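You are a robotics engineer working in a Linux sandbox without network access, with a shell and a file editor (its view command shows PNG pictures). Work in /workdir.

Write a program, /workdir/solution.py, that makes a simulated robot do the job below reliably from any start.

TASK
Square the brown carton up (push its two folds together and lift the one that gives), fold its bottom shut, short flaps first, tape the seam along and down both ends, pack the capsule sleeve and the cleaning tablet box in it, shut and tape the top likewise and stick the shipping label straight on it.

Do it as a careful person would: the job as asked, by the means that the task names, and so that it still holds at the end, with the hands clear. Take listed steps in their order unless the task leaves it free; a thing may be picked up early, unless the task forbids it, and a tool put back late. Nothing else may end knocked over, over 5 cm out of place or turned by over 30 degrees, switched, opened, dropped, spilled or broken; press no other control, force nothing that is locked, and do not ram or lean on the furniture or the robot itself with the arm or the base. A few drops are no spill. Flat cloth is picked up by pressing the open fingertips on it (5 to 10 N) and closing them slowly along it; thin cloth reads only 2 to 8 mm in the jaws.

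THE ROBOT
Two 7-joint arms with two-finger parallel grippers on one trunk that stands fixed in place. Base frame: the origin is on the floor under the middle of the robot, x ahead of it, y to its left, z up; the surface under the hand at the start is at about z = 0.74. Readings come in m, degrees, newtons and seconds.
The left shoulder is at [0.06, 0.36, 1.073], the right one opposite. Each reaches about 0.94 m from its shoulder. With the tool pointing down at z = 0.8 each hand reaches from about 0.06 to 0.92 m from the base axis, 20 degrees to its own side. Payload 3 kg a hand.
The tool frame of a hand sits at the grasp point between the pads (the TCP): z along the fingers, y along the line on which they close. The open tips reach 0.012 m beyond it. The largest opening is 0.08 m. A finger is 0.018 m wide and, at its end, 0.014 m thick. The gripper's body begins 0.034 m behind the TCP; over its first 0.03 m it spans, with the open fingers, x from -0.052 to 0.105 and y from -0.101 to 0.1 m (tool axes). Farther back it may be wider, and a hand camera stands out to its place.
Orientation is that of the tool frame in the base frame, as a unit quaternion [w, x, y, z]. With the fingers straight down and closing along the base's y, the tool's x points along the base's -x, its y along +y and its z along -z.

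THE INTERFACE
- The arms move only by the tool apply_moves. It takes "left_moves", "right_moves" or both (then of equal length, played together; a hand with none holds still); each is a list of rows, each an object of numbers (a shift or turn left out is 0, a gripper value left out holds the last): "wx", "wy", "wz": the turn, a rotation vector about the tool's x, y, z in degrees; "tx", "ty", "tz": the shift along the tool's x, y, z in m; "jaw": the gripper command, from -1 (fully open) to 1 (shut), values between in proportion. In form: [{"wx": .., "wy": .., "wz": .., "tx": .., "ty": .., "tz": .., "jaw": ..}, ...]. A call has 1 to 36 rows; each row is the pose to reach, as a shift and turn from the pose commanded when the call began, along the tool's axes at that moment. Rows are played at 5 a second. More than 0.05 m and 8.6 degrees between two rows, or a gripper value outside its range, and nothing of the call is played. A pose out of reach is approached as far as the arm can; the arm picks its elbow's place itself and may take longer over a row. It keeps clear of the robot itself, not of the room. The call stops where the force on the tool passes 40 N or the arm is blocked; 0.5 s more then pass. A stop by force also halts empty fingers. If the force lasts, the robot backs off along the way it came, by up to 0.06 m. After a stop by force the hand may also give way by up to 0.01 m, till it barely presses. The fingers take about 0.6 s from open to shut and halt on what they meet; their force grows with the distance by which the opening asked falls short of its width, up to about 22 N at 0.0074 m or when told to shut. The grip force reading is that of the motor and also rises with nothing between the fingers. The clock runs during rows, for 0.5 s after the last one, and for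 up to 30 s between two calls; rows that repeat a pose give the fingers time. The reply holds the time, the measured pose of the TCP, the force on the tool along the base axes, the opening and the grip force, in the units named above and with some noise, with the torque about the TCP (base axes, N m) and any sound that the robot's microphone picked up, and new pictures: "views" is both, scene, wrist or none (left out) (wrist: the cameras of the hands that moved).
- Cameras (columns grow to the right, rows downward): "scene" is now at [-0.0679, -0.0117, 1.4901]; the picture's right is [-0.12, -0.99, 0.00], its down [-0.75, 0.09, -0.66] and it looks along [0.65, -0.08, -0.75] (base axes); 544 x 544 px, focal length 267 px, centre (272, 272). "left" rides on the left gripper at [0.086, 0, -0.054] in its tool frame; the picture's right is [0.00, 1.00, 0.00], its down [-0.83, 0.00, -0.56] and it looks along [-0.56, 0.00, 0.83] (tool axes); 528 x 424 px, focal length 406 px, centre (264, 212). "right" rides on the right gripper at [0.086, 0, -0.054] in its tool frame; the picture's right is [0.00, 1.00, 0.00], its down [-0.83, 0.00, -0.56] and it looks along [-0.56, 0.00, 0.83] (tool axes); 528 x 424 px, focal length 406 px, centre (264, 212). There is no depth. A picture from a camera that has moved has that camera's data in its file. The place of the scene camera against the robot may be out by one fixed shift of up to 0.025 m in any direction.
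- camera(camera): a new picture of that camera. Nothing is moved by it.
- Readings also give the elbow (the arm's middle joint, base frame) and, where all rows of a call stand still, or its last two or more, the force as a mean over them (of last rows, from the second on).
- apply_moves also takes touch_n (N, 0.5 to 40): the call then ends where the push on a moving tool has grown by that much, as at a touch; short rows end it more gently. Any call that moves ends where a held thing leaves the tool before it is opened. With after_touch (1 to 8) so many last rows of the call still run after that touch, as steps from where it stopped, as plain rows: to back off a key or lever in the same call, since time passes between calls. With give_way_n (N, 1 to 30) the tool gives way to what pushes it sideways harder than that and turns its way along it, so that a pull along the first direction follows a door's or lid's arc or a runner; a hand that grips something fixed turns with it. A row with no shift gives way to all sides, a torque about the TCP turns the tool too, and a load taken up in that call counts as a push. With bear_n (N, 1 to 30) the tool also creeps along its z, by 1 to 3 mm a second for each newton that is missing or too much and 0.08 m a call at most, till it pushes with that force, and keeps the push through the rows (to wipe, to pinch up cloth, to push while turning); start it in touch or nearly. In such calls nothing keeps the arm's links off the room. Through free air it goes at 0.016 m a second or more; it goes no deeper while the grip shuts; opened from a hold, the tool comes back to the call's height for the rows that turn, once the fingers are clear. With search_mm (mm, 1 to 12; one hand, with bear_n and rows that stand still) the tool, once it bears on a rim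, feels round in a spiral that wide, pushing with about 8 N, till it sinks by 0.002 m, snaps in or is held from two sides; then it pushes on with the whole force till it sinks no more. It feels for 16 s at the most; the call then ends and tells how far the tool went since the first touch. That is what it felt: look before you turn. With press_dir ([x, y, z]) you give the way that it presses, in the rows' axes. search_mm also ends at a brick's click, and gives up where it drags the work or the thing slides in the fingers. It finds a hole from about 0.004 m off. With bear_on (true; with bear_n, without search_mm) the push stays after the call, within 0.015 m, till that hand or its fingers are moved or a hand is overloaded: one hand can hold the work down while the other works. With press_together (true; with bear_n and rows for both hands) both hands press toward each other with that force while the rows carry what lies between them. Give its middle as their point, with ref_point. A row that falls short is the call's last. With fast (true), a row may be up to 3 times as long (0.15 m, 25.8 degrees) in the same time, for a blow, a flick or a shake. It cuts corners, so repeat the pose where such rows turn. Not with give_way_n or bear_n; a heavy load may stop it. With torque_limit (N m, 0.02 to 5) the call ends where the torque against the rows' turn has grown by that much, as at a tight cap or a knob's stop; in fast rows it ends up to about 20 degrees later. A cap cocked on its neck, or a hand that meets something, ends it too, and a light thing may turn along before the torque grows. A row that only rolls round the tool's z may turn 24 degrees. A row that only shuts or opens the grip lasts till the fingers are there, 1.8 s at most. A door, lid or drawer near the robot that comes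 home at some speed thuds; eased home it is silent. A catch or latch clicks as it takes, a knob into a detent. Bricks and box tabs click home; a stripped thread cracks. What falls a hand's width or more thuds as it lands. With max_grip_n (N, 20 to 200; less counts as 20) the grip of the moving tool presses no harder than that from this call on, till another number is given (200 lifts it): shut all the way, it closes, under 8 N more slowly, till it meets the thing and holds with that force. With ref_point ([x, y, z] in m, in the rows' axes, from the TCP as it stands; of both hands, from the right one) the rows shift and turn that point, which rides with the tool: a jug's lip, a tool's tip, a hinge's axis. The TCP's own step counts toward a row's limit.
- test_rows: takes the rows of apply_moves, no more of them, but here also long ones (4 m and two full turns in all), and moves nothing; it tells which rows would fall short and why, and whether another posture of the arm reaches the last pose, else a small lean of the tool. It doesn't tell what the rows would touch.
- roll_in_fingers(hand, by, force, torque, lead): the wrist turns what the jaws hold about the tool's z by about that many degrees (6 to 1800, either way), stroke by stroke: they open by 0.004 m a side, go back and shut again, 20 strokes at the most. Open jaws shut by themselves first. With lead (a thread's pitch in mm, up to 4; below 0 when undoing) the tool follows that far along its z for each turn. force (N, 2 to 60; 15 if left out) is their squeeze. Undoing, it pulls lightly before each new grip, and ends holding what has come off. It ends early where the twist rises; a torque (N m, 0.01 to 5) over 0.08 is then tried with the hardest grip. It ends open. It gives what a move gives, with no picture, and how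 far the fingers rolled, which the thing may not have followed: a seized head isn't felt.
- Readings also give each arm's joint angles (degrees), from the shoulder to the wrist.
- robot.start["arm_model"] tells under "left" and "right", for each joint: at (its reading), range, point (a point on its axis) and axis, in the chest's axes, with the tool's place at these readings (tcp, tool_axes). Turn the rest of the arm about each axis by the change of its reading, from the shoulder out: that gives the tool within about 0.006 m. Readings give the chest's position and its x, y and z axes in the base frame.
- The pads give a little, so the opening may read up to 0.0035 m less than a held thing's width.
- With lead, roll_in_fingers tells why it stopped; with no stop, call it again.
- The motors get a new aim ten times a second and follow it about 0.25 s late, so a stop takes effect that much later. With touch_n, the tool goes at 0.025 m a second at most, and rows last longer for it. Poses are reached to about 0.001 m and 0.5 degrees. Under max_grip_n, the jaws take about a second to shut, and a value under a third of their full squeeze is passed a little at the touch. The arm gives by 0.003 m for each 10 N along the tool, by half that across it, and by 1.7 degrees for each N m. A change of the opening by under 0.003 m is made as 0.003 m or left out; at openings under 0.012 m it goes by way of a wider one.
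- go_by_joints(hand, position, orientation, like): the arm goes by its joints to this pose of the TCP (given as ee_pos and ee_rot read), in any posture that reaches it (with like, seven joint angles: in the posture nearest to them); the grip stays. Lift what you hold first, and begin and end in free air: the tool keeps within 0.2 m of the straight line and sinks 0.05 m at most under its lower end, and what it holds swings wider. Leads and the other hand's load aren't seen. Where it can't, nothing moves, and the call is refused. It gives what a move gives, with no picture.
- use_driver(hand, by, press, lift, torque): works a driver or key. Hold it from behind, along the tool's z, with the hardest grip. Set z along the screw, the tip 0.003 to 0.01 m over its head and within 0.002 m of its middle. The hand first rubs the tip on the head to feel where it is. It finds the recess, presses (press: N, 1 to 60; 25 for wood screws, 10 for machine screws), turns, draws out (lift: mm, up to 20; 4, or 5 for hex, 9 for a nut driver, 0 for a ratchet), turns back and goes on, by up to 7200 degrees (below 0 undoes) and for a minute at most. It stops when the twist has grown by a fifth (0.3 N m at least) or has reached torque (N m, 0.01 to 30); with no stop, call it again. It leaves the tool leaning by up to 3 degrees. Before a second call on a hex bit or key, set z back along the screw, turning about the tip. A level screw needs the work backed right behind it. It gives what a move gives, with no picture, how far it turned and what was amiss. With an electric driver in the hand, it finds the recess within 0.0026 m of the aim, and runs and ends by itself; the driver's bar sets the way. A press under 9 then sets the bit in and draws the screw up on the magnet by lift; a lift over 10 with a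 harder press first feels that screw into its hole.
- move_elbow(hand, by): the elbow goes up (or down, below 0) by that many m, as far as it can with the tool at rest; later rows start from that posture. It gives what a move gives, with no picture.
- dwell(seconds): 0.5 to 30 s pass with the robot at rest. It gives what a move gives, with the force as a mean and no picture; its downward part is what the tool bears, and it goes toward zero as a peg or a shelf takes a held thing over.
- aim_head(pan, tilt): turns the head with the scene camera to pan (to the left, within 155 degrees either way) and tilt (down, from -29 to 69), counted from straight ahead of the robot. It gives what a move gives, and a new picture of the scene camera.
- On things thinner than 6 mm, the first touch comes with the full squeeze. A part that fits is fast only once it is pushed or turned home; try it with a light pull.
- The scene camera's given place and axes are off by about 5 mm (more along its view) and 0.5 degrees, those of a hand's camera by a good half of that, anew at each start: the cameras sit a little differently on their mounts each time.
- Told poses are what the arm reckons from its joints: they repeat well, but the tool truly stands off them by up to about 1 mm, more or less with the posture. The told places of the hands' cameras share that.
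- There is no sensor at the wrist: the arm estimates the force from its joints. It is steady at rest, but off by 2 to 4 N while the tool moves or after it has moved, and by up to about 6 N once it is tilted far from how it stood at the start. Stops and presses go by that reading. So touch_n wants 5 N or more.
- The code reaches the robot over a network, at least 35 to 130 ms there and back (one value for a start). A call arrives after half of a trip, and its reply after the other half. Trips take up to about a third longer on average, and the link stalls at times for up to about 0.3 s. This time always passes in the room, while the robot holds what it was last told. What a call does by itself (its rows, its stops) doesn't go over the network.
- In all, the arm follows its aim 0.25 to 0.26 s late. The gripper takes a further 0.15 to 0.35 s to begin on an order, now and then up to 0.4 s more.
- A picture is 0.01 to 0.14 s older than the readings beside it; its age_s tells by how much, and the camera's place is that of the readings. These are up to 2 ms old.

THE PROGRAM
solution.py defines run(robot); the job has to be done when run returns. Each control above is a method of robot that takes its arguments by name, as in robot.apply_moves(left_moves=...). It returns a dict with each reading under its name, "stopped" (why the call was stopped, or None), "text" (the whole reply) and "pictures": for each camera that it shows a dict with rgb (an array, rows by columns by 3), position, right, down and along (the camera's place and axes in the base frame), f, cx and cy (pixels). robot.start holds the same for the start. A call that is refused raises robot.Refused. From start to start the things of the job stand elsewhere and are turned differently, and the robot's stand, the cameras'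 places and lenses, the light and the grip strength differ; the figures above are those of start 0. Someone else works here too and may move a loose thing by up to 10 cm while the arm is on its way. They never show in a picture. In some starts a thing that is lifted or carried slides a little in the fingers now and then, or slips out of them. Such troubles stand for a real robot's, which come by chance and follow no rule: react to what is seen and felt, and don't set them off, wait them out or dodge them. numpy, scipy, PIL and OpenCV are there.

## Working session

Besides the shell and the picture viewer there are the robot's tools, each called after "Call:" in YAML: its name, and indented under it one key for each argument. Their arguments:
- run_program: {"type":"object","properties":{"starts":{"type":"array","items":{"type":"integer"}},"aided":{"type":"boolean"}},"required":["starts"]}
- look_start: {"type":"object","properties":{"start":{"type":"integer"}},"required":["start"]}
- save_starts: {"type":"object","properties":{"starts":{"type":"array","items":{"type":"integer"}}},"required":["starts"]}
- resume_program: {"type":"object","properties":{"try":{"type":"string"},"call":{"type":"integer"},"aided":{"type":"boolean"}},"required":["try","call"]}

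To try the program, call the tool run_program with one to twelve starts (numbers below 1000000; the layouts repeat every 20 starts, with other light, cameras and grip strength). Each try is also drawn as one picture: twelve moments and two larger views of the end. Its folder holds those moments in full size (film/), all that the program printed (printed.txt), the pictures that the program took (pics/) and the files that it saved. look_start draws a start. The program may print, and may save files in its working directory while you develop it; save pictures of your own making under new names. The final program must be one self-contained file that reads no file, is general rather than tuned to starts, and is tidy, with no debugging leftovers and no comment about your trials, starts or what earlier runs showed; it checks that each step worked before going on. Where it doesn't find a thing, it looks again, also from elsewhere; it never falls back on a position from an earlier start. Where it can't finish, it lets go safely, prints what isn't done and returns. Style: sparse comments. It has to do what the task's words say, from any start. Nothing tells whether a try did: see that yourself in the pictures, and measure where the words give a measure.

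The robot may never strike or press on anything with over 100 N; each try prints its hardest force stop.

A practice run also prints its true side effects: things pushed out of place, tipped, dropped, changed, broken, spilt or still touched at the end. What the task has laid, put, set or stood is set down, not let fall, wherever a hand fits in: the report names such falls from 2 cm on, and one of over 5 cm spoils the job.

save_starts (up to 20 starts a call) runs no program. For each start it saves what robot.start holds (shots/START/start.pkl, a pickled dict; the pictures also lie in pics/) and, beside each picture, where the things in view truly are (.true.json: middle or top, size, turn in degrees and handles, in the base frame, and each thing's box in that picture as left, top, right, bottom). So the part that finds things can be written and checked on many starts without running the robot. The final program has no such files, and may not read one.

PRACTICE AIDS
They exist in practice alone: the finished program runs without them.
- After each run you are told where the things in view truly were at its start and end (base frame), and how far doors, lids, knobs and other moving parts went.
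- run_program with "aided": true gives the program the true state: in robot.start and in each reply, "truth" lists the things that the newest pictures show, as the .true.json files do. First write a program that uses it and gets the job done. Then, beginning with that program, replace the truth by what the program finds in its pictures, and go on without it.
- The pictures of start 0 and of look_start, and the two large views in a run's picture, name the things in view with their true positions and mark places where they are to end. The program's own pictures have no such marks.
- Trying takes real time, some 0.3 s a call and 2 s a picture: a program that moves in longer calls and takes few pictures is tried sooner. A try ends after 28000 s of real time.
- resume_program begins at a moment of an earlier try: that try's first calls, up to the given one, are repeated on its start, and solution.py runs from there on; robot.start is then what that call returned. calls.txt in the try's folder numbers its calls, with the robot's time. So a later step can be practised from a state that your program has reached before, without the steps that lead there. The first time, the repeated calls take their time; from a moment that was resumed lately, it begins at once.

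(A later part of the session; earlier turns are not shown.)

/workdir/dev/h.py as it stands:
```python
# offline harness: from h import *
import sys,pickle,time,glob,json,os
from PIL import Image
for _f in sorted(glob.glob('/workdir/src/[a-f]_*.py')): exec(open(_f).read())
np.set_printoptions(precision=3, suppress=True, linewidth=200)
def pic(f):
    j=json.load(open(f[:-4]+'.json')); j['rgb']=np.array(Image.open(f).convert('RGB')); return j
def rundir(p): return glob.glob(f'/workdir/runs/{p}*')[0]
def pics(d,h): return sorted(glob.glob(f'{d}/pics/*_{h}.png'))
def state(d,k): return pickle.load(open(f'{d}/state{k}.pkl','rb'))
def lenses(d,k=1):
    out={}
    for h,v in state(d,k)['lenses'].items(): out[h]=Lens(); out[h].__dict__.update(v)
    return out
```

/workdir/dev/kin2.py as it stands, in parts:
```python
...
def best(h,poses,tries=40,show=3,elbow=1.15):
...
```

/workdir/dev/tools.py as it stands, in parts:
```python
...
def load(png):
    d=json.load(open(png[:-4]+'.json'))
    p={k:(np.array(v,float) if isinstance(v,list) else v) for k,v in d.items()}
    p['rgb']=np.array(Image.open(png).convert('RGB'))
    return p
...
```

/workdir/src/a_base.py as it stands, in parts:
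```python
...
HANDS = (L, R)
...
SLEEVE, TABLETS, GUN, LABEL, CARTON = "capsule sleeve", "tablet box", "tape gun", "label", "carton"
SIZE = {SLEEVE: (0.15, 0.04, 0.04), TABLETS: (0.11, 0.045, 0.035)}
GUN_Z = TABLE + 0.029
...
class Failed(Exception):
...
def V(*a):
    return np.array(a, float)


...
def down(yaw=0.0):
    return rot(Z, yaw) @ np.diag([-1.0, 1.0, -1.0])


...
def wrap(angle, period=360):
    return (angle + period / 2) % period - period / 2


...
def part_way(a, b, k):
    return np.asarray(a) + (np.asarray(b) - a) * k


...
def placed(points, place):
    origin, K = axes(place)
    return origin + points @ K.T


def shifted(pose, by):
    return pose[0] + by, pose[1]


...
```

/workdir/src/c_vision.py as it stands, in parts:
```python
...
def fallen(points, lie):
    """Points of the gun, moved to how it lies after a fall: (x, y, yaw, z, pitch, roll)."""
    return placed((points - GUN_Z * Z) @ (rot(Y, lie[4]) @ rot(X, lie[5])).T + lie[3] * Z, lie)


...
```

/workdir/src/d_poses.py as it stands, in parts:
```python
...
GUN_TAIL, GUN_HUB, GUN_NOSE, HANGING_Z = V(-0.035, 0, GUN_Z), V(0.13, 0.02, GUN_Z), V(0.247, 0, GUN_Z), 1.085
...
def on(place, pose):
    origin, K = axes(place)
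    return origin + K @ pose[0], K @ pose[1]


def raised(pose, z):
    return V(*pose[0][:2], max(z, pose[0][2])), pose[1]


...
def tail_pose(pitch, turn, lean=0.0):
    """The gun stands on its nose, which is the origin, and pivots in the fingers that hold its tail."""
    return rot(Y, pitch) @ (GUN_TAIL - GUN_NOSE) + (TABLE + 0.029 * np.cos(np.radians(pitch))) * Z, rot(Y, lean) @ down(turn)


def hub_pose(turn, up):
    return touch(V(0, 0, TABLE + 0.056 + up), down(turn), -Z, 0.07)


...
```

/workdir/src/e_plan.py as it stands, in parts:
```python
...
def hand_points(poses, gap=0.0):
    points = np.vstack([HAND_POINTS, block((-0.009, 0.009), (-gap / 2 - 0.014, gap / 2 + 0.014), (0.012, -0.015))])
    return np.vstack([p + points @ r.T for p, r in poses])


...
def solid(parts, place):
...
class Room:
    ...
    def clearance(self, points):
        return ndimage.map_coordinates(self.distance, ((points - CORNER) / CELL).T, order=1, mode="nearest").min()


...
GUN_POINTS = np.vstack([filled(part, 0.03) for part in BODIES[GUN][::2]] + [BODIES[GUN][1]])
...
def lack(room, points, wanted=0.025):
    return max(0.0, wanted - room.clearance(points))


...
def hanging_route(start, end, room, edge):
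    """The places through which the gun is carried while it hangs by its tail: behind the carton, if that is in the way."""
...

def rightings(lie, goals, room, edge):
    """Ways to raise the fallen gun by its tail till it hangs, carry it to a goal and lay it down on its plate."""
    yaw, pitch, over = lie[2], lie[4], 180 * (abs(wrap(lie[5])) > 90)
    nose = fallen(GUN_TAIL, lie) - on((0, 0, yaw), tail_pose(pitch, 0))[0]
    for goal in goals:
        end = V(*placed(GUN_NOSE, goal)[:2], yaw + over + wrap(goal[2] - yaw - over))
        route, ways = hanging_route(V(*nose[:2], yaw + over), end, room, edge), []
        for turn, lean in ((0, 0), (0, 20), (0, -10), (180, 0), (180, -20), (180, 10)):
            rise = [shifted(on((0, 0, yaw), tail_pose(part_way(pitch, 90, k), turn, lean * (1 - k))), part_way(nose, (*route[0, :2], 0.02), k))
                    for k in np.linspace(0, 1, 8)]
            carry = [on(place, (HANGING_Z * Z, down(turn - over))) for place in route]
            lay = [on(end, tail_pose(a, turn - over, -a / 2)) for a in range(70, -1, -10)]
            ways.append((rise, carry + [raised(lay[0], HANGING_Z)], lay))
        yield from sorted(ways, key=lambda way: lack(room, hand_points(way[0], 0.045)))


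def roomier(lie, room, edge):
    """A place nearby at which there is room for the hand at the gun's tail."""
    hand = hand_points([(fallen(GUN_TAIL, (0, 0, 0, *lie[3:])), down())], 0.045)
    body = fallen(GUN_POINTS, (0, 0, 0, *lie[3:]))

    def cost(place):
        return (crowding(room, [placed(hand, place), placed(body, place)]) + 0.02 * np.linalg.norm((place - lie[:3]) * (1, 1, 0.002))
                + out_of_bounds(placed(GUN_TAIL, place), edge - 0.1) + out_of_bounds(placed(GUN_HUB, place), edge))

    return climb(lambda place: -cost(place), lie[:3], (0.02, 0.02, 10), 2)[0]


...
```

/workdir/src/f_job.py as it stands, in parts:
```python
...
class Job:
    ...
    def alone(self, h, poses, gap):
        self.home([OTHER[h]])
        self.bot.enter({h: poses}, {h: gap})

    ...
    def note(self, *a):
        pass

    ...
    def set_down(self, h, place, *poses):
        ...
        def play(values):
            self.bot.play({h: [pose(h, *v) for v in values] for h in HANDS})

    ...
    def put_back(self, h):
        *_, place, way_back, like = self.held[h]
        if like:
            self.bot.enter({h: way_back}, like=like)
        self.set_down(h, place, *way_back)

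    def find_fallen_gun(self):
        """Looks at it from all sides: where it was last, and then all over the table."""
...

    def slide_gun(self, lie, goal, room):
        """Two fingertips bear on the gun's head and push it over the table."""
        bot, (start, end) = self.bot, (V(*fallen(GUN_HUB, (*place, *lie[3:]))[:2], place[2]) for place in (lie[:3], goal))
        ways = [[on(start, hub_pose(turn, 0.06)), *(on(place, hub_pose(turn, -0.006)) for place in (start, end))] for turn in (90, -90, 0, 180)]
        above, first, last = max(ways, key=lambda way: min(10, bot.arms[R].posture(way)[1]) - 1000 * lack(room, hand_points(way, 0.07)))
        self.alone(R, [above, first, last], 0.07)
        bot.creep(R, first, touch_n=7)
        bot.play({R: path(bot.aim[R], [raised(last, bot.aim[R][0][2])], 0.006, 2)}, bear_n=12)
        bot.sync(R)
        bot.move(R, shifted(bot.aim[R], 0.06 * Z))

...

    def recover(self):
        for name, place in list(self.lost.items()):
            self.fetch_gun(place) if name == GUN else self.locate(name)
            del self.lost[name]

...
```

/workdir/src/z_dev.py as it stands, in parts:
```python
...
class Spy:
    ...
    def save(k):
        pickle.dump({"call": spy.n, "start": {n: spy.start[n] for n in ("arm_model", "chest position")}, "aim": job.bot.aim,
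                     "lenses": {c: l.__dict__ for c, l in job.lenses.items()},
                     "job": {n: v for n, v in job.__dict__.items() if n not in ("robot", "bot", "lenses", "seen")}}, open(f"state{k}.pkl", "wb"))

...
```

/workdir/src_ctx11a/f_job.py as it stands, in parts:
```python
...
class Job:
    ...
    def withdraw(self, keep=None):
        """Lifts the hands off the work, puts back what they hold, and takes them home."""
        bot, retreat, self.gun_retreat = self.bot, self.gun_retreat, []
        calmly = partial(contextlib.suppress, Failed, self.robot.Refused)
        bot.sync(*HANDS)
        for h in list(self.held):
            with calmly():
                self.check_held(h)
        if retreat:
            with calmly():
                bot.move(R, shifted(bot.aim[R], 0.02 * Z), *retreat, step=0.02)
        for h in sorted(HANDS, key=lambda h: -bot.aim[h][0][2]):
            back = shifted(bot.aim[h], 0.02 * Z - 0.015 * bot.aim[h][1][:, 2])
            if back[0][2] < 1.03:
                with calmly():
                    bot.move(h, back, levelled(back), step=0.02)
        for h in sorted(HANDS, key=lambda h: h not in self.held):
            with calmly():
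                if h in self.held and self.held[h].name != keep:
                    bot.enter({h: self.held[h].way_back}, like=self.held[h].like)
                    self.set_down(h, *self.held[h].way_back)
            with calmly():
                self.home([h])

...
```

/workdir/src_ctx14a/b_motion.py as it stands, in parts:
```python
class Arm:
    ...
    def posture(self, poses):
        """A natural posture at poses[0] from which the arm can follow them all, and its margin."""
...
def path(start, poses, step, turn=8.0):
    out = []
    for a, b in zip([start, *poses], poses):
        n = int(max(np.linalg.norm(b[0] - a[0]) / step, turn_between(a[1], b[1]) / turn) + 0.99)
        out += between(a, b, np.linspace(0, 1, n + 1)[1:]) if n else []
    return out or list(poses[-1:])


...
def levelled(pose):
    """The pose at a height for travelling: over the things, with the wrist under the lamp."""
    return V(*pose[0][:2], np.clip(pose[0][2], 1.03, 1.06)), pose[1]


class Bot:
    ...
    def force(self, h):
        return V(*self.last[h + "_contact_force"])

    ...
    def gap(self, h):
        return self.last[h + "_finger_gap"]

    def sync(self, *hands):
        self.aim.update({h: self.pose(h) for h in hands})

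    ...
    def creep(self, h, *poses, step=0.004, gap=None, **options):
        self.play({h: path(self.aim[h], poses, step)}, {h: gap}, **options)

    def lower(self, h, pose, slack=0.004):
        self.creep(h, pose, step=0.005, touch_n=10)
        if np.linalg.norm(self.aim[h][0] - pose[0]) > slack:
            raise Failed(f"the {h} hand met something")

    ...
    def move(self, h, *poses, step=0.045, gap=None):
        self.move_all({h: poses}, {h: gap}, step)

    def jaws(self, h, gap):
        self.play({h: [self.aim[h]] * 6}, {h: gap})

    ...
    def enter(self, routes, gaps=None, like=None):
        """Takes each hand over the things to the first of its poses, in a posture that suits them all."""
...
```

```bash
cd /workdir && grep -v "^  !" runs/127_start2019/log.txt | cut -c1-200 | head -70; ls runs/127_start2019
```

```text
6 tape the bottom t0 c106
  J 108 l 47 -8 1 129 17 65 36 > -2 -42 2 158 2 64 -2 low 1.04 lamp 0.11
  tap 0.483 -0.357 [3.3] m0.88 err -0 -2 0.3 
  J 114 l -2 -42 2 158 2 64 -2 > 76 -40 -48 157 -42 30 13 low 1.04 lamp 0.18
  confirm tap [-4 0 0] 0.7971
  SLID 125 gun [-36.  18.  13.] [-36. -64. 260.] 7.0 165
DROP 0 of 24 [ 0.556 -0.354  1.036] ([0.475, -0.409, 0.766], [0.57, -0.414, 0.774], 7.0, 165)
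  J 133 l 107 4 -54 133 2 16 5 > -3 -42 2 158 2 63 -2 low 1.00 lamp 0.13
  J 143 r 2 -13 16 134 4 59 86 > 4 -18 -4 140 -1 58 -178 low 1.05 lamp 0.05
  fallen 145 0.474 -0.411 5 z0.766 p0 r159 m0.57 4 | true 0.475 -0.409 7 z0.766 tilt 165
  MOVED gun calls 148 149 t403 [ 0.569 -0.418  0.783] [ 0.783 -0.404  0.91 ] tcp 0.13>0.14
  righting 0.0220 [ 0 0 -4]
  MOVED gun calls 149 150 t410 [ 0.783 -0.404  0.91 ] [ 0.676 -0.33   0.956] tcp 0.14>0.14
  righting 0.0220 [-1 -1 -6]
  MOVED gun calls 150 151 t416 [ 0.676 -0.33   0.956] [ 0.587 -0.335  0.769] tcp 0.14>0.14
  righting 0.0220 [-2 -1 4]
  J 155 r -11 -26 11 151 6 55 -188 > -8 -40 0 157 0 63 -8 low 1.02 lamp 0.95
  J 163 r -6 -20 17 140 7 59 78 > 1 -17 -7 139 -2 58 -184 low 1.05 lamp 0.95
  fallen 165 0.494 -0.359 4 z0.769 p1 r2 m0.91 4 | true 0.494 -0.357 3 z0.769 tilt 0
  fetched in 88 s
  J 168 l -2 -42 2 158 2 64 -2 > 38 -24 -4 144 13 69 25 low 1.04 lamp 0.14
  car 0.421 -0.062 [ 0.2 85.  50. ] m0.92 err 1 0 -0.0 bb53 bw93 lb92 lw87
  tap 0.494 -0.358 [3.4] m0.89 err -0 -1 0.4 
  J 176 l 18 -44 -17 158 -13 65 11 > 81 -44 -53 156 -52 35 23 low 1.04 lamp 0.18
  confirm tap [-4 0 0] 0.8382
  MOVED tab calls 186 187 t499 [ 0.705 -0.219  0.757] [ 0.811 -0.224  0.757] tcp 0.31>0.43
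  SLID 187 gun [-36.  17.  12.] [-130. -165.  244.] 77.0 90
DROP 8 of 24 [ 0.535 -0.123  1.065] ([0.516, -0.38, 0.772], [0.538, -0.289, 0.789], 77.0, 90)
  J 196 l 126 6 -73 134 3 17 7 > -2 -42 2 158 2 64 -2 low 0.98 lamp 0.13
  J 200 r -21 -38 3 156 2 62 -19 > 20 -38 -6 156 -4 63 17 low 1.05 lamp 0.95
  J 210 r 2 -40 -18 156 -13 64 -6 > 16 -17 -5 138 -2 58 -168 low 1.05 lamp 0.95
  fallen 212 0.518 -0.370 -105 z0.780 p22 r-24 m0.68 4 | true 0.516 -0.380 77 z0.772 tilt 90
  J 216 r -10 -47 -2 161 -2 66 -10 > -21 -17 -7 139 -2 58 -96 low 1.05 lamp 0.95
  J 220 r -21 -17 -7 139 -2 58 -96 > 9 -25 2 146 1 59 80 low 1.05 lamp 0.95
  J 224 r 9 -25 2 146 1 59 80 > -2 -17 -6 139 -2 58 -187 low 1.05 lamp 0.95
  fallen 226 0.516 -0.381 76 z0.772 p-20 r-90 m0.85 4 | true 0.516 -0.380 77 z0.772 tilt 90
  MOVED gun calls 228 229 t593 [ 0.538 -0.289  0.796] [ 0.527 -0.274  0.798] tcp 0.06>0.06
  J 236 r -11 -19 -3 141 -1 58 -84 > 16 -20 -5 142 -2 58 82 low 1.04 lamp 0.95
  J 240 r 20 -15 3 137 1 58 92 > 8 -18 -3 139 -1 58 -174 low 1.05 lamp 0.06
  fallen 242 0.500 -0.378 75 z0.772 p-20 r-93 m0.71 4 | true 0.500 -0.376 75 z0.772 tilt 90
  MOVED gun calls 246 247 t643 [ 0.526 -0.279  0.795] [ 0.532 -0.254  0.798] tcp 0.06>0.06
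  J 254 r 1 -22 -16 144 -6 58 -80 > 14 -23 -2 144 -1 59 82 low 1.04 lamp 0.95
  J 258 r 18 -18 6 140 2 58 92 > 9 -17 -4 139 -1 58 -174 low 1.05 lamp 0.07
  fallen 260 0.500 -0.356 72 z0.772 p-21 r-93 m0.83 4 | true 0.499 -0.354 72 z0.772 tilt 90
  MOVED gun calls 265 266 t694 [ 0.536 -0.251  0.8  ] [ 0.529 -0.265  0.789] tcp 0.06>0.12
  J 272 r 2 -23 -14 145 -6 58 -77 > 14 -23 -3 144 -1 58 82 low 1.04 lamp 0.95
  J 276 r 21 -16 5 138 1 58 95 > 9 -17 -2 139 -1 58 -172 low 1.05 lamp 0.06
  fallen 278 0.495 -0.354 68 z0.772 p-20 r-92 m0.79 4 | true 0.494 -0.352 68 z0.772 tilt 90
  MOVED gun calls 283 284 t744 [ 0.534 -0.251  0.8  ] [ 0.528 -0.263  0.789] tcp 0.06>0.12
  J 290 r 2 -23 -13 145 -5 58 -77 > 16 -23 -4 144 -2 59 83 low 1.04 lamp 0.95
  J 294 r 21 -16 5 138 2 58 95 > 10 -17 -2 139 -1 58 -172 low 1.05 lamp 0.06
  fallen 296 0.493 -0.352 68 z0.771 p-21 r-93 m0.78 4 | true 0.494 -0.350 68 z0.772 tilt 90
  MOVED gun calls 301 302 t794 [ 0.533 -0.25   0.798] [ 0.528 -0.261  0.789] tcp 0.06>0.13
  J 308 r 2 -24 -12 144 -6 59 -77 > 18 -23 -7 144 -3 59 84 low 1.05 lamp 0.95
  J 312 r 24 -16 3 138 1 58 96 > 9 -17 -1 139 0 58 -172 low 1.05 lamp 0.06
  fallen 314 0.494 -0.350 68 z0.771 p-21 r-92 m0.76 4 | true 0.494 -0.348 68 z0.772 tilt 90
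  MOVED gun calls 319 320 t845 [ 0.532 -0.249  0.798] [ 0.527 -0.26   0.789] tcp 0.06>0.13
  J 326 r 1 -23 -12 144 -5 59 -77 > 18 -23 -7 144 -3 59 84 low 1.05 lamp 0.95
  J 330 r 24 -16 3 138 1 58 96 > 10 -17 -2 139 0 58 -171 low 1.05 lamp 0.06
  fallen 332 0.492 -0.348 68 z0.772 p-21 r-92 m0.74 4 | true 0.492 -0.346 68 z0.772 tilt 90
  FAILED the tape gun isn't back in its place
  TROUBLE c338 ['recover', 'fetch_gun']
[(array([0.38, 0.36, 1.06]), [-1.7, -41.6, 1.6, 158.0, 1.4, 63.8, -1.1]), (array([ 0.54 , -0.22 ,  0.908]), [17.4, 6.9, -1.1, 137.0, 0.1, 36.2, -141.2])]
  J 347 r -2 -23 -8 144 -4 59 -78 > 18 -24 -6 145 -3 59 84 low 1.05 lamp 0.95
  J 351 r 23 -16 4 138 1 58 96 > 9 -17 0 139 0 58 -171 low 1.05 lamp 0.06
  fallen 353 0.492 -0.348 68 z0.773 p-20 r-93 m0.73 4 | true 0.493 -0.346 69 z0.772 tilt 90
  J 365 r 0 -23 -11 144 -5 59 -77 > 19 -24 -7 144 -3 59 84 low 1.05 lamp 0.95
  J 369 r 24 -16 3 138 1 58 96 > 8 -17 0 139 0 58 -172 low 1.05 lamp 0.06
  fallen 371 0.493 -0.348 68 z0.772 p-21 r-93 m0.73 4 | true 0.494 -0.345 69 z0.772 tilt 90
  J 383 r 0 -23 -10 144 -5 59 -77 > 18 -23 -6 144 -3 59 84 low 1.05 lamp 0.95
calls.txt
fallen145.pkl
fallen165.pkl
fallen212.pkl
fallen226.pkl
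fallen242.pkl
fallen260.pkl
fallen278.pkl
fallen296.pkl
fallen314.pkl
fallen332.pkl
fallen353.pkl
fallen371.pkl
fallen389.pkl
fallen407.pkl
fallen425.pkl
fallen443.pkl
fallen461.pkl
film
film.png
log.txt
pics
printed.txt
solution.py
state6.pkl
state7.pkl
```

View /workdir/runs/127_start2019/film.png

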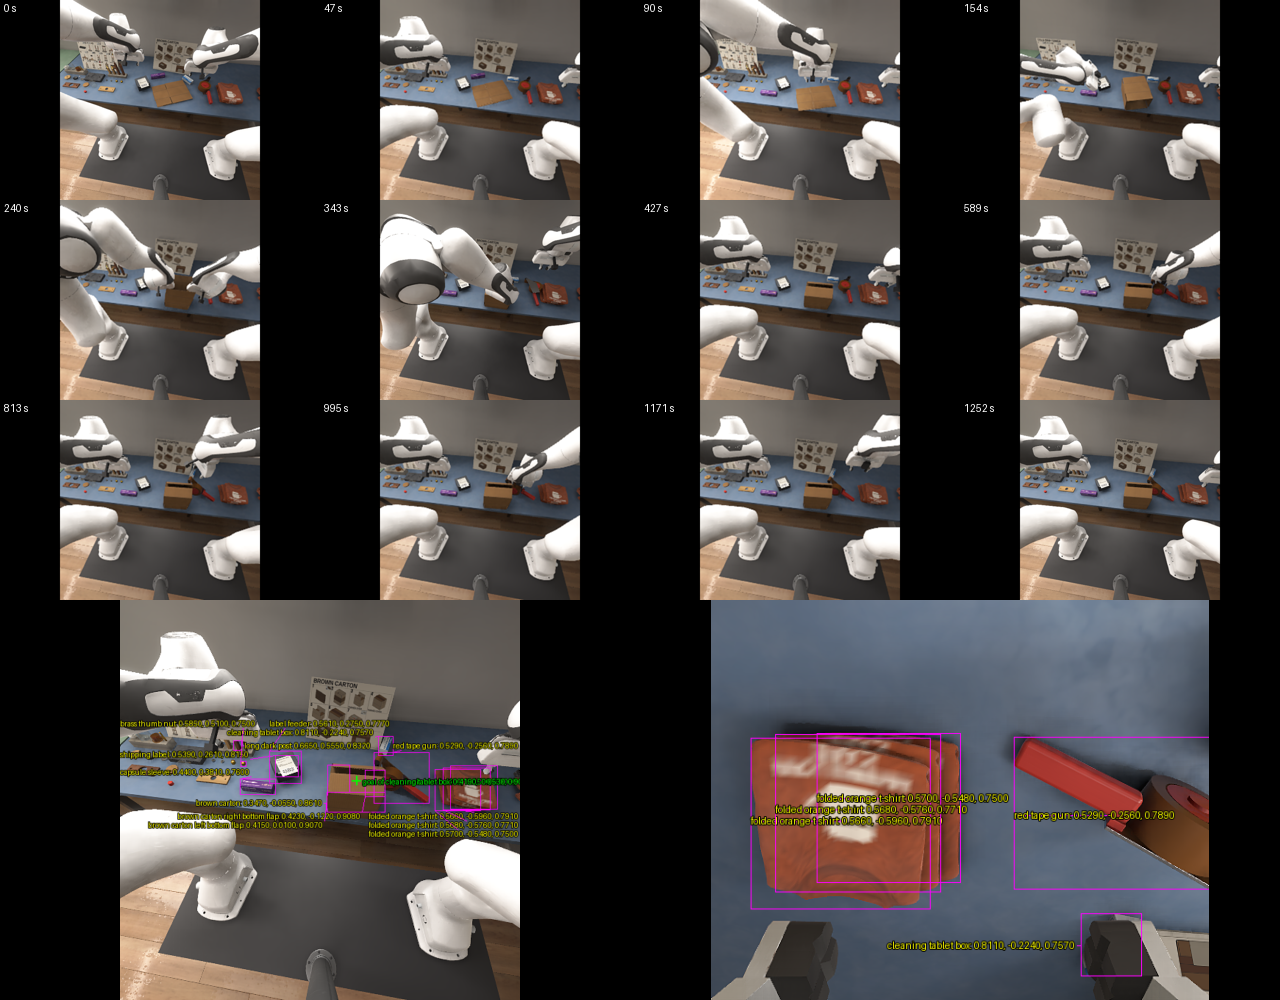

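```bash
cd /workdir && python - <<'EOF'
import re
p='src/f_job.py'; s=open(p).read()
a=s.index("    def slide_gun(self, lie, goal, room):"); b=s.index("    def recover(self):")
new='''    def start_stroke(self, strokes, room, gap):
        """Takes a hand to the start of the stroke that has room and is in reach. Gives the hand and the stroke."""
        def rating(choice):
            h, (cost, poses) = choice
            return min(10, self.bot.arms[h].posture(poses)[1]) - 1000 * (cost + lack(room, hand_points(poses, gap))) - (h == L)

        h, (_, poses) = max(itertools.product(HANDS, strokes), key=rating)
        self.alone(h, poses, gap)
        return h, poses

    def slide_gun(self, lie, goal, room):
        """Two fingertips bear on the gun's head and push it over the table."""
        bot, (h, (_, first, last)) = self.bot, self.start_stroke(slidings(lie, goal), room, 0.07)
        bot.creep(h, first, touch_n=7)
        bot.play({h: path(bot.aim[h], [raised(last, bot.aim[h][0][2])], 0.006, 2)}, bear_n=12)
        bot.sync(h)
        bot.move(h, shifted(bot.aim[h], 0.06 * Z))

    def tip_gun(self, lie, room):
        bot, (h, (_, first, last)) = self.bot, self.start_stroke(tippings(lie, room), room, 0.0)
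        bot.lower(h, first)
        bot.creep(h, last)
        bot.move(h, shifted(last, 0.06 * Z))

    def right_gun(self, rise, carry, lay):
        bot = self.bot
        self.alone(R, [shifted(rise[0], 0.06 * Z), *rise, *carry, *lay], 0.045)
        bot.lower(R, rise[0])
        bot.jaws(R, 0.0)
        try:
            for poses in (rise, carry, lay):
                if bot.gap(R) > 0.015:
                    bot.creep(R, *poses, step=0.02)
                    self.note("righting", bot.gap(R), bot.force(R))
        finally:
            bot.jaws(R, 0.045)
        bot.move(R, shifted(bot.aim[R], 0.06 * Z))

    def fetch_gun(self, place):
        """Brings a gun that has slipped out back to its place."""
        room = self.room(LABEL, *SIZE, extra=[solid(self.shapes[CARTON], self.places[CARTON])])
        for _ in range(7):
            lie = self.find_fallen_gun()
            off = wrap(place - lie[:3])
            if abs(wrap(lie[5], 180)) > 60:
                self.tip_gun(lie, room)
            elif np.any(abs(V(*off, *wrap(lie[4:]))) > (0.15, 0.15, 50, 8, 20)):
                way = next(rightings(lie, place, room, self.edge, self.bot.arms[R]), None)
                self.right_gun(*way) if way else self.slide_gun(lie, roomier(lie, room, self.edge), room)
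            elif np.any(abs(off) > (0.018, 0.018, 8)):
                self.slide_gun(lie, lie[:3] + off, room)
            else:
                self.places[GUN] = lie[:3]
                return
        raise Failed("the tape gun isn't back in its place")

'''
s=s[:a]+new+s[b:]
s=s.replace('''                    *_, place, way_back, like = self.held[h]
                    bot.enter({h: way_back}, like=like)
                    self.set_down(h, place, *way_back)
''','''                    bot.enter({h: self.held[h].way_back}, like=self.held[h].like)
                    self.set_down(h, self.held[h].place, *self.held[h].way_back)
''')
open(p,'w').write(s)

p='src/e_plan.py'; s=open(p).read()
a=s.index("def rightings("); b=s.index("def roomier(")
new='''def rightings(lie, place, room, edge, arm):
    """Ways to raise the fallen gun by its tail till it hangs, carry it to its place and lay it down on its plate."""
    yaw, pitch, over = lie[2], lie[4], 180 * (abs(wrap(lie[5])) > 90)
    nose = fallen(GUN_TAIL, lie) - on((0, 0, yaw), tail_pose(pitch, 0))[0]
    for goal in (V(x, *place[1:]) for x in (place[0], 0.44, 0.47) if x >= max(place[0], 0.41)):
        end = V(*placed(GUN_NOSE, goal)[:2], yaw + over + wrap(goal[2] - yaw - over))
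        route, ways = hanging_route(V(*nose[:2], yaw + over), end, room, edge), []
        for turn, lean in ((0, 0), (0, 20), (0, -10), (180, 0), (180, -20), (180, 10)):
            rise = [shifted(on((0, 0, yaw), tail_pose(part_way(pitch, 90, k), turn, lean * (1 - k))), part_way(nose, (*route[0, :2], 0.02), k))
                    for k in np.linspace(0, 1, 8)]
            carry = [on(spot, (HANGING_Z * Z, down(turn - over))) for spot in route]
            lay = [on(end, tail_pose(a, turn - over, -a / 2)) for a in range(70, -1, -10)]
            ways.append((rise, carry + [raised(lay[0], HANGING_Z)], lay))
        for rise, carry, lay in sorted(ways, key=lambda way: lack(room, hand_points(way[0], 0.045))):
            if room.clearance(hand_points(rise[:1])) > 0 and arm.posture([levelled(rise[0]), *rise, *carry, *lay])[1] > 3:
                yield rise, carry, lay


def slidings(lie, goal):
    start, end = (V(*fallen(GUN_HUB, (*place, *lie[3:]))[:2], place[2]) for place in (lie[:3], goal))
    return [(0, [on(start, hub_pose(turn, 0.06)), *(on(place, hub_pose(turn, -0.006)) for place in (start, end))])
            for turn in (90, -90, 0, 180)]


def tippings(lie, room):
    """Strokes that push a gun over from its edge, and their cost: onto its plate is best."""
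    hub = fallen(GUN_HUB, lie)
    for side, turn in itertools.product((-1, 1), (0, 180)):
        place, upside_down = V(*hub[:2], lie[2]), side * wrap(lie[5]) < 0
        body = fallen(GUN_POINTS, (-GUN_HUB[0], 0.07 * side, 0, GUN_Z, 0, 180 * upside_down))
        cost = lack(room, placed(body, place)) + 0.01 * upside_down + 1e-5 * turn
        yield cost, [on(place, (V(0, side * y, hub[2] + up), down(turn))) for y, up in ((-0.06, 0.12), (-0.06, 0.045), (0.035, 0.045))]


'''
s=s[:a]+new+s[b:]
open(p,'w').write(s)
EOF
grep -n "loud\|def log\|LOUD" src/z_dev.py | head -20; (cat dev/drop.py; echo "ROWS = (8, 14, 4)") > dev/e1.py; ./x.sh dev/e1.py 6 7 125_start2019
```

```text
8:def log(*a, loud=False):
10:    if loud or VERBOSE:
38:                    log("  SLID", self.n, n, (1000 * self.inhand[n]).round(), (1000 * rel).round(), t["yaw"], t.get("tilt"), loud=np.linalg.norm(rel - self.inhand[n]) > 0.008 and not (n != 'gun' and poses[holder[0]][0][2] < 0.83 and self.t > 400))
43:                    log("  MOVED", n, "calls", self.seen[n][2], self.n, "t%.0f" % self.t, self.seen[n][0], c, "tcp %.2f>%.2f" % (self.seen[n][1], d), loud=n != "carton" or self.n - self.seen[n][2] < 3)
53:                log("  ! refused", name, kw.get("hand"), str(e)[:150], loud=name != "go_by_joints")
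61:                    log("  !", self.n, line[:200 if "short" in line else 100], loud="as much as was asked" not in line)
113:        log(" ", tag[:3], "%.3f %.3f" % tuple(a[0][:2]), a[0][2:].round(1), "m%.2f" % a[1], "err", err, fl, loud=a[1] < 0.65)
129:        log("  TROUBLE c%d" % self.robot.n, [f.name for f in traceback.extract_tb(sys.exc_info()[2])][1:], loud=True)
165:            log("GAVE UP", k, loud=True)
171:        log("END", k + 1, loud=True)
125_start2019 call 106
```

```bash
cd /workdir && cat src/z_dev.py
```

```text
import base64, pickle, sys, traceback, zlib
np.set_printoptions(precision=3, suppress=True, linewidth=200)
#STATE
LOG = open("log.txt", "w", buffering=1)
VERBOSE = FIRST > 0


def log(*a, loud=False):
    print(*a, file=LOG)
    if loud or VERBOSE:
        print(*a)


WATCH = {"capsule sleeve": "cap", "cleaning tablet box": "tab", "red tape gun": "gun", "label feeder": "feeder", "brown carton": "carton"}


class Spy:
    def __init__(self, robot):
        self.r, self.start, self.Refused, self.n, self.T, self.t = robot, robot.start, robot.Refused, CALL0, {}, 0
        self.last, self.seen, self.inhand, self.shots = robot.start, {}, {}, []

    def watch(self, reply):
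        for t in reply.get("truth", []):
            n = WATCH.get(t["name"])
            if n is None:
                continue
            c = V(*t["centre"])
            poses = {}
            for h in HANDS:
                w, x, y, z = self.last[h + "_ee_rot"]
                poses[h] = V(*self.last[h + "_ee_pos"]), Rotation.from_quat([x, y, z, w]).as_matrix()
            h = min(HANDS, key=lambda h: np.linalg.norm(poses[h][0] - c))
            d = np.linalg.norm(poses[h][0] - c)
            holder = [k for k, v in self.job.held.items() if v[0][:3] == n or v[0] == GUN and n == "gun"]
            if holder:
                rel = poses[holder[0]][1].T @ (c - poses[holder[0]][0])
                if n in self.inhand and np.linalg.norm(rel - self.inhand[n]) > 0.004:
                    log("  SLID", self.n, n, (1000 * self.inhand[n]).round(), (1000 * rel).round(), t["yaw"], t.get("tilt"), loud=np.linalg.norm(rel - self.inhand[n]) > 0.008 and not (n != 'gun' and poses[holder[0]][0][2] < 0.83 and self.t > 400))
                    self.inhand[n] = rel
                self.inhand.setdefault(n, rel)
            else:
                if n in self.seen and n not in self.inhand and np.linalg.norm(c - self.seen[n][0]) > 0.015 and (n != "carton" or min(d, self.seen[n][1]) > 0.19):
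                    log("  MOVED", n, "calls", self.seen[n][2], self.n, "t%.0f" % self.t, self.seen[n][0], c, "tcp %.2f>%.2f" % (self.seen[n][1], d), loud=n != "carton" or self.n - self.seen[n][2] < 3)
                self.inhand.pop(n, None)
            self.seen[n] = c, d, self.n

    def __getattr__(self, name):
        def call(**kw):
            before = self.last
            try:
                reply = getattr(self.r, name)(**kw)
            except self.Refused as e:
                log("  ! refused", name, kw.get("hand"), str(e)[:150], loud=name != "go_by_joints")
                raise
            self.n += 1
            self.t = reply.get("time_s", self.t)
            if "time_s" in reply:
                self.last = reply
            for line in reply["text"].split("\n"):
                if "short" in line or "leant" in line or ("heard" in line and "rip" not in line and "snap" not in line) or "stopped in" in line:
                    log("  !", self.n, line[:200 if "short" in line else 100], loud="as much as was asked" not in line)
            if name == "go_by_joints":
                h = kw["hand"]
                arm, q0, q1 = self.job.bot.arms[h], *(np.radians(r[h + "_joint angles"]) for r in (before, reply))
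                poses = [arm.forward(q0 + (q1 - q0) * k)[:2] for k in np.linspace(0, 1, 15)]
                tops = np.array([p - r[:, 2] * d for p, r in poses for d in (0.21, 0.255)])
                lamp = np.maximum(1.39 - tops[:, 2], 0.57 - 0.47 * (tops[:, 2] - 1.39) - tops[:, 0])[tops[:, 1] > -0.25]
                print("  J", self.n, h[0], *np.degrees(q0).round().astype(int), ">", *np.degrees(q1).round().astype(int), "low %.2f lamp %.2f" % (hand_points(poses)[:, 2].min(), lamp.min(initial=1) - 0.05), file=LOG)
            self.T = {t["name"].replace("brown carton ", ""): t for t in reply.get("truth", [])} or self.T
            self.shots = self.shots[-5:] + list(reply.get("pictures", {}).items())
            self.watch(reply)
            return reply
        return call


def true_place(T, name):
    if name in SIZE:
        t = T.get("capsule sleeve" if name == SLEEVE else "cleaning tablet box")
        return t and V(*t["centre"][:2], t["yaw"])
    if name == LABEL:
        t = T.get("shipping label")
        return t and V(*t["centre"][:2], t["yaw"] + 90)
    if name == GUN:
        t = T.get("red tape gun")
        return t and V(*t["handles"][0][:2], t["yaw"])
    w = T.get("back wall")
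    if w and w["now"] > 170:
        a = wrap(np.degrees(np.arctan2(w["axis"][1], w["axis"][0])), 180)
        return V(*(V(*w["centre"]) + rot(Z, a) @ V(0, 0.07, 0))[:2], a)
    for a, c, turn in (("left", "right", 0), ("back", "front", 90)):
        for end in ("bottom", "top"):
            if f"{a} {end} flap" in T and f"{c} {end} flap" in T:
                p, q = (np.array(T[f"{n} {end} flap"]["pivot"]) for n in (a, c))
                if abs(p[2] - q[2]) < 0.02 and p[2] > 0.825:
                    return V(*(p + q)[:2] / 2, np.degrees(np.arctan2(*(p - q)[1::-1])) - 90 + turn)
    if w and abs(w["axis"][2]) < 0.3:
        return V(*w["centre"][:2], np.degrees(np.arctan2(w["axis"][1], w["axis"][0])))


def short(v):
    if isinstance(v, (np.ndarray, tuple, list)):
        v = np.asarray(v, float)
        return str(v.round().astype(int) if abs(v).max() > 1.2 and not isinstance(v, tuple) else v.round(3)).replace("  ", " ")
    return "%.4f" % v if isinstance(v, (float, np.floating)) else str(v)[:40]


def note(self, tag, *a):
    T = self.robot.T
    if tag in SHAPES:
        p = true_place(T, tag)
        err = "?" if p is None else "%.0f %.0f %.1f" % (*(a[0] - [*p, *a[0][3:]])[:2] * 1000, wrap(a[0][2] - p[2], 180))
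        fl = " ".join(f"{n[0]}{n.split()[1][0]}{t['now']:.0f}" for n, t in sorted(T.items()) if "now" in t and n[0] in "bl") if tag == CARTON else ""
        log(" ", tag[:3], "%.3f %.3f" % tuple(a[0][:2]), a[0][2:].round(1), "m%.2f" % a[1], "err", err, fl, loud=a[1] < 0.65)
    elif tag == "fallen":
        t = T.get("red tape gun")
        log("  fallen", self.robot.n, "-" if a[0] is None else "%.3f %.3f %.0f z%.3f p%.0f r%.0f" % (*a[0][:2], wrap(a[0][2]), a[0][3], *wrap(a[0][4:])), "m%.2f" % a[1], len(a[2]),
            "| true", t and "%.3f %.3f %.0f z%.3f tilt %s" % (*t["handles"][0][:2], t["yaw"], t["handles"][0][2], t.get("tilt")))
        pickle.dump(([(np.uint8(np.clip(self.robot.shots[-len(a[2]) + i][1]["rgb"], 0, 255)), self.robot.shots[-len(a[2]) + i][0], {k: v for k, v in self.robot.shots[-len(a[2]) + i][1].items() if k != "rgb"}) for i in range(len(a[2]))],
                     t, a[0], {c: l.__dict__ for c, l in self.lenses.items()}), open(f"fallen{self.robot.n}.pkl", "wb"))
    elif tag == "peek":
        out = []
        for h in HANDS:
            v = View(self.picture(h), self.lenses[h], self.edge, self.bot.gap(h))
            if a[0]:
                f, m = v.fit(CARTON, lambda: a[0], [self.places[CARTON]], (0.006, 0.006, 3), 4, whole=False)
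                out += [short((f - self.places[CARTON]) * (1000, 1000, 1)), "%.2f" % m]
        log("  peek", self.robot.n, *out)
    elif tag == "trouble":
        log("  TROUBLE c%d" % self.robot.n, [f.name for f in traceback.extract_tb(sys.exc_info()[2])][1:], loud=True)
        log([(self.bot.pose(h)[0], self.bot.last[h + "_joint angles"]) for h in HANDS])
        self.picture("scene")
    else:
        log(" ", tag, *map(short, a))


Job.note = note


def run(robot):
    spy = Spy(robot)
    state = pickle.loads(zlib.decompress(base64.b64decode(STATE))) if STATE else None
    if state:
        spy.start = {**robot.start, **state["start"]}
    job = spy.job = Job(spy)
    if state:
        job.__dict__.update(state["job"])
        job.bot.aim = state["aim"]
        job.__dict__.pop("gun_load", None)
        job.shapes = job.shapes or {CARTON: box_shape(UPRIGHT if FIRST > 8 else UPSIDE_DOWN, 85, 48)}
        job.seen = type("Blind", (), {"holds": lambda *a: False})()
        for c in HANDS:
            d = state["lenses"][c]
            job.lenses[c].__dict__.update(d if isinstance(d, dict) else {"tint": d[0], "shift": d[1]})

    def save(k):
        pickle.dump({"call": spy.n, "start": {n: spy.start[n] for n in ("arm_model", "chest position")}, "aim": job.bot.aim,
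                     "lenses": {c: l.__dict__ for c, l in job.lenses.items()},
                     "job": {n: v for n, v in job.__dict__.items() if n not in ("robot", "bot", "lenses", "seen")}}, open(f"state{k}.pkl", "wb"))

    plan = job.steps()
    for k in range(FIRST, min(LAST, len(plan))):
        save(k)
        log(k, plan[k].what[:24], "t%.0f c%d" % (spy.t, spy.n))
        if not job.carry_out(plan[max(0, k - 1)], plan[k]):
            log("GAVE UP", k, loud=True)
            break
        if k == 1:
            log("  edge %.3f" % job.edge, "bench", job.bench, "flat", job.choose_flat(*SIZE))
    else:
        save(k + 1)
        log("END", k + 1, loud=True)
    if LAST >= len(plan):
        job.withdraw()
```

Call:
resume_program:
  try: "125_start2019"
  call: 106
  aided: true

```text
start 2019: the program ran to its end; ended at 898 s after 229 calls; force stops 0; side effects: none; picture: runs/128_start2019/film.png
truly, at the start (base frame, m): brown carton middle [0.487, 0.054, 0.742], turned -67.0 degrees; capsule sleeve middle [0.706, 0.147, 0.76], turned -70.0 degrees; brown carton inside top [0.446, 0.037, 0.813], turned -67.0 degrees; cleaning tablet box middle [0.697, -0.166, 0.757], turned 49.0 degrees; shipping label middle [0.539, 0.261, 0.815], turned -57.0 degrees; label feeder middle [0.561, 0.275, 0.777], turned -57.0 degrees; brown carton back bottom flap middle [0.463, -0.108, 0.751], turned to 0.0 degrees (shut 90.0, open 0.0); brown carton back wall middle [0.542, -0.074, 0.751], turned to 178.0 degrees (shut 90.0, open 0.0); red tape gun middle [0.576, -0.333, 0.769], turned 3.0 degrees; long dark post middle [0.665, 0.505, 0.832], turned -90.0 degrees; brown carton back top flap middle [0.622, -0.04, 0.751], turned to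 0.0 degrees (shut 90.0, open 0.0); brown carton front bottom flap middle [0.408, 0.02, 0.742], turned to 0.0 degrees (shut 90.0, open 0.0); brown carton left top flap middle [0.551, 0.115, 0.748], turned to 0.0 degrees (shut 90.0, open 0.0); long dark post middle [0.665, 0.555, 0.832], turned -90.0 degrees; brown carton left bottom flap middle [0.4, 0.049, 0.748], turned to 0.0 degrees (shut 90.0, open 0.0); brass thumb nut middle [0.585, 0.51, 0.75], turned -90.0 degrees
truly, at the end (base frame, m): brown carton middle [0.347, -0.058, 0.861], turned -89.0 degrees; capsule sleeve middle [0.44, 0.381, 0.76], turned -90.0 degrees; brown carton inside top [0.419, -0.057, 0.906], turned -89.0 degrees; cleaning tablet box middle [0.802, -0.233, 0.757], turned 154.0 degrees; shipping label middle [0.539, 0.261, 0.815], turned -57.0 degrees; folded orange t-shirt middle [0.572, -0.535, 0.791], turned -90.0 degrees; label feeder middle [0.561, 0.275, 0.777], turned -57.0 degrees; folded orange t-shirt middle [0.572, -0.54, 0.771], turned -89.0 degrees; brown carton right wall middle [0.42, -0.162, 0.861], turned to 87.2 degrees (shut 90.0, open 0.0); red tape gun middle [0.534, -0.248, 0.789], turned 168.0 degrees; brown carton right bottom flap middle [0.421, -0.127, 0.908], turned to 90.9 degrees (shut 90.0, open 0.0); folded orange t-shirt middle [0.57, -0.534, 0.75], turned -91.0 degrees; brown carton left wall middle [0.418, 0.041, 0.861], turned to 87.2 degrees (shut 90.0, open 0.0); brown carton left bottom flap middle [0.417, 0.006, 0.907], turned to 92.0 degrees (shut 90.0, open 0.0); brass thumb nut middle [0.585, 0.51, 0.75], turned -90.0 degrees; brown carton right top flap middle [0.42, -0.162, 0.779], turned to -0.0 degrees (shut 90.0, open 0.0)
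truly, parts that move: brown carton back bottom flap turns from 90 (shut) to 0 (open) degrees: 0 at the start, 0 to 90.4 on the way, 53.2 at the end; brown carton back wall turns from 90 (shut) to 0 (open) degrees: 178 at the start, 91.6 to 178 on the way, 92.8 at the end; brown carton back top flap turns from 90 (shut) to 0 (open) degrees: 0 at the start, -0.2 to 2.2 on the way, 0.8 at the end; brown carton front bottom flap turns from 90 (shut) to 0 (open) degrees: 0 at the start, 0 to 90.4 on the way, 53.2 at the end; brown carton left top flap turns from 90 (shut) to 0 (open) degrees: 0 at the start, 0 to 0 on the way, 0 at the end; brown carton left bottom flap turns from 90 (shut) to 0 (open) degrees: 0 at the start, 0 to 92.3 on the way, 92 at the end; brown carton right bottom flap turns from 90 (shut) to 0 (open) degrees: 90.8 at the start, 90.8 to 91.1 on the way, 90.9 at the end; brown carton left wall turns from 90 (shut) to 0 (open) degrees: 87.4 at the start, 87.2 to 88.4 on the way, 87.2 at the end
ue 0.681 -0.295 145 z0.772 tilt 90
  MOVED gun calls 157 158 t429 [ 0.605 -0.241  0.789] [ 0.568 -0.295  0.789] tcp 0.09>0.07
  fallen 170 0.659 -0.319 166 z0.771 p-22 r-87 m0.82 4 | true 0.659 -0.316 167 z0.772 tilt 90
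  MOVED gun calls 172 173 t473 [ 0.568 -0.296  0.789] [ 0.554 -0.367  0.789] tcp 0.09>0.08
  fallen 188 0.647 -0.370 179 z0.772 p-22 r-87 m0.80 4 | true 0.648 -0.368 179 z0.772 tilt 90
  MOVED gun calls 190 191 t521 [ 0.554 -0.367  0.789] [ 0.56  -0.301  0.789] tcp 0.09>0.08
  fallen 206 0.652 -0.320 168 z0.771 p-20 r-88 m0.84 4 | true 0.651 -0.318 169 z0.772 tilt 90
  MOVED gun calls 208 209 t570 [ 0.56  -0.301  0.789] [ 0.548 -0.372  0.789] tcp 0.09>0.08
  fallen 223 0.641 -0.372 -178 z0.772 p-22 r-87 m0.79 4 | true 0.642 -0.369 -178 z0.772 tilt 90
  MOVED gun calls 225 226 t616 [ 0.548 -0.373  0.789] [ 0.549 -0.308  0.789] tcp 0.09>0.08
  fallen 240 0.642 -0.322 172 z0.770 p-21 r-90 m0.83 4 | true 0.642 -0.321 172 z0.772 tilt 90
  MOVED gun calls 242 243 t662 [ 0.549 -0.307  0.789] [ 0.542 -0.379  0.789] tcp 0.09>0.08
  fallen 257 0.635 -0.373 -175 z0.771 p-22 r-90 m0.82 4 | true 0.635 -0.370 -175 z0.772 tilt 90
  MOVED gun calls 259 260 t707 [ 0.542 -0.379  0.789] [ 0.539 -0.312  0.789] tcp 0.09>0.08
  FAILED the tape gun isn't back in its place
  TROUBLE c261 ['recover', 'fetch_gun']
[(array([0.38, 0.36, 1.06]), [-1.8, -41.9, 1.7, 158.2, 1.3, 63.4, -1.0]), (array([ 0.504, -0.349,  0.907]), [5.1, -1.1, -3.7, 147.9, 0.3, 33.0, -184.0])]
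  fallen 277 0.633 -0.321 175 z0.771 p-21 r-92 m0.85 4 | true 0.632 -0.319 175 z0.772 tilt 90
  MOVED gun calls 279 280 t757 [ 0.539 -0.312  0.789] [ 0.536 -0.383  0.789] tcp 0.09>0.08
  fallen 294 0.629 -0.371 -171 z0.771 p-22 r-92 m0.83 4 | true 0.629 -0.368 -171 z0.772 tilt 90
  MOVED gun calls 296 297 t806 [ 0.536 -0.383  0.789] [ 0.529 -0.316  0.789] tcp 0.09>0.08
  fallen 314 0.623 -0.317 -180 z0.771 p-21 r-92 m0.85 4 | true 0.623 -0.315 -180 z0.772 tilt 90
  MOVED gun calls 316 317 t852 [ 0.529 -0.316  0.789] [ 0.534 -0.248  0.789] tcp 0.09>0.08
  fallen 330 0.626 -0.269 167 z0.771 p-20 r-87 m0.79 4 | true 0.625 -0.267 168 z0.772 tilt 90
  ! 332 stopped in row 12 (right hand): the force on the tool changed by as much as was asked; the commanded
  FAILED the right hand met something
  TROUBLE c332 ['recover', 'fetch_gun', 'tip_gun', 'lower']
[(array([0.38, 0.36, 1.06]), [-1.8, -41.9, 1.7, 158.2, 1.3, 63.4, -1.0]), (array([ 0.513, -0.181,  0.87 ]), [16.5, 10.3, 4.7, 139.8, 0.3, 30.3, -146.4])]
END 7
```

```bash
cd /workdir && ls runs/128_start2019/ | head -30; cat dev/g2.py | head -40; python - <<'EOF'
import pickle, numpy as np
from PIL import Image
ims=[]
for f in ("runs/128_start2019/fallen170.pkl","runs/127_start2019/fallen165.pkl"):
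    pics,t,lie,l=pickle.load(open(f,"rb"))
    ims.append(np.hstack([p[0][50:370,100:430] for p in pics]))
    print(t)
Image.fromarray(np.vstack(ims)).save("/tmp/a.png")
EOF
```

```text
calls.txt
fallen146.pkl
fallen152.pkl
fallen170.pkl
fallen188.pkl
fallen206.pkl
fallen223.pkl
fallen240.pkl
fallen257.pkl
fallen277.pkl
fallen294.pkl
fallen314.pkl
fallen330.pkl
film
film.png
log.txt
pics
printed.txt
solution.py
state6.pkl
state7.pkl
import sys; sys.path.insert(0,'/workdir/dev')
from h import *
def show(views,lie,out='/tmp/m.png',cols=4):
    ims=[]
    for w in views:
        im=np.uint8(np.clip(w.rgb-4,0,255)).copy()
        if lie is not None:
            for part in gun_shape()+gun_body()[1:]:
                cv2.polylines(im,[cv2.convexHull(np.int32(w.project(fallen(part,lie))))],True,(0,255,0),1)
        ims.append(cv2.resize(im,None,fx=.6,fy=.6,interpolation=cv2.INTER_AREA))
    while len(ims)%cols: ims.append(0*ims[0])
    return np.vstack([np.hstack(ims[i:i+cols]) for i in range(0,len(ims),cols)])
if __name__=='__main__':
    out=[]
    for run,ns in (('125_start2006',('186_left','188_left','190_left')),('123_start508',('187_left','192_left'))):
        d=rundir(run); Ls=lenses(d,6)
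        views=[View(pic(f'{d}/pics/{n}.png'),Ls[n[4:]]) for n in ns]
        t=time.time(); lie,m=fit_fallen_gun(views); print(lie,m,time.time()-t)
        out.append(show(views,lie,cols=3))
    Image.fromarray(np.vstack(out)).save('/tmp/m.png')
{'name': 'red tape gun', 'centre': [0.568, -0.296, 0.789], 'size': [0.307, 0.125, 0.058], 'yaw': 167.0, 'tilt': 90, 'foot_top_z': [0.676, 0.903], 'handles': [[0.659, -0.316, 0.772]]}
{'name': 'red tape gun', 'centre': [0.587, -0.334, 0.769], 'size': [0.307, 0.125, 0.058], 'yaw': 3.0, 'tilt': 0, 'foot_top_z': [0.74, 0.798], 'handles': [[0.494, -0.357, 0.769]]}
```

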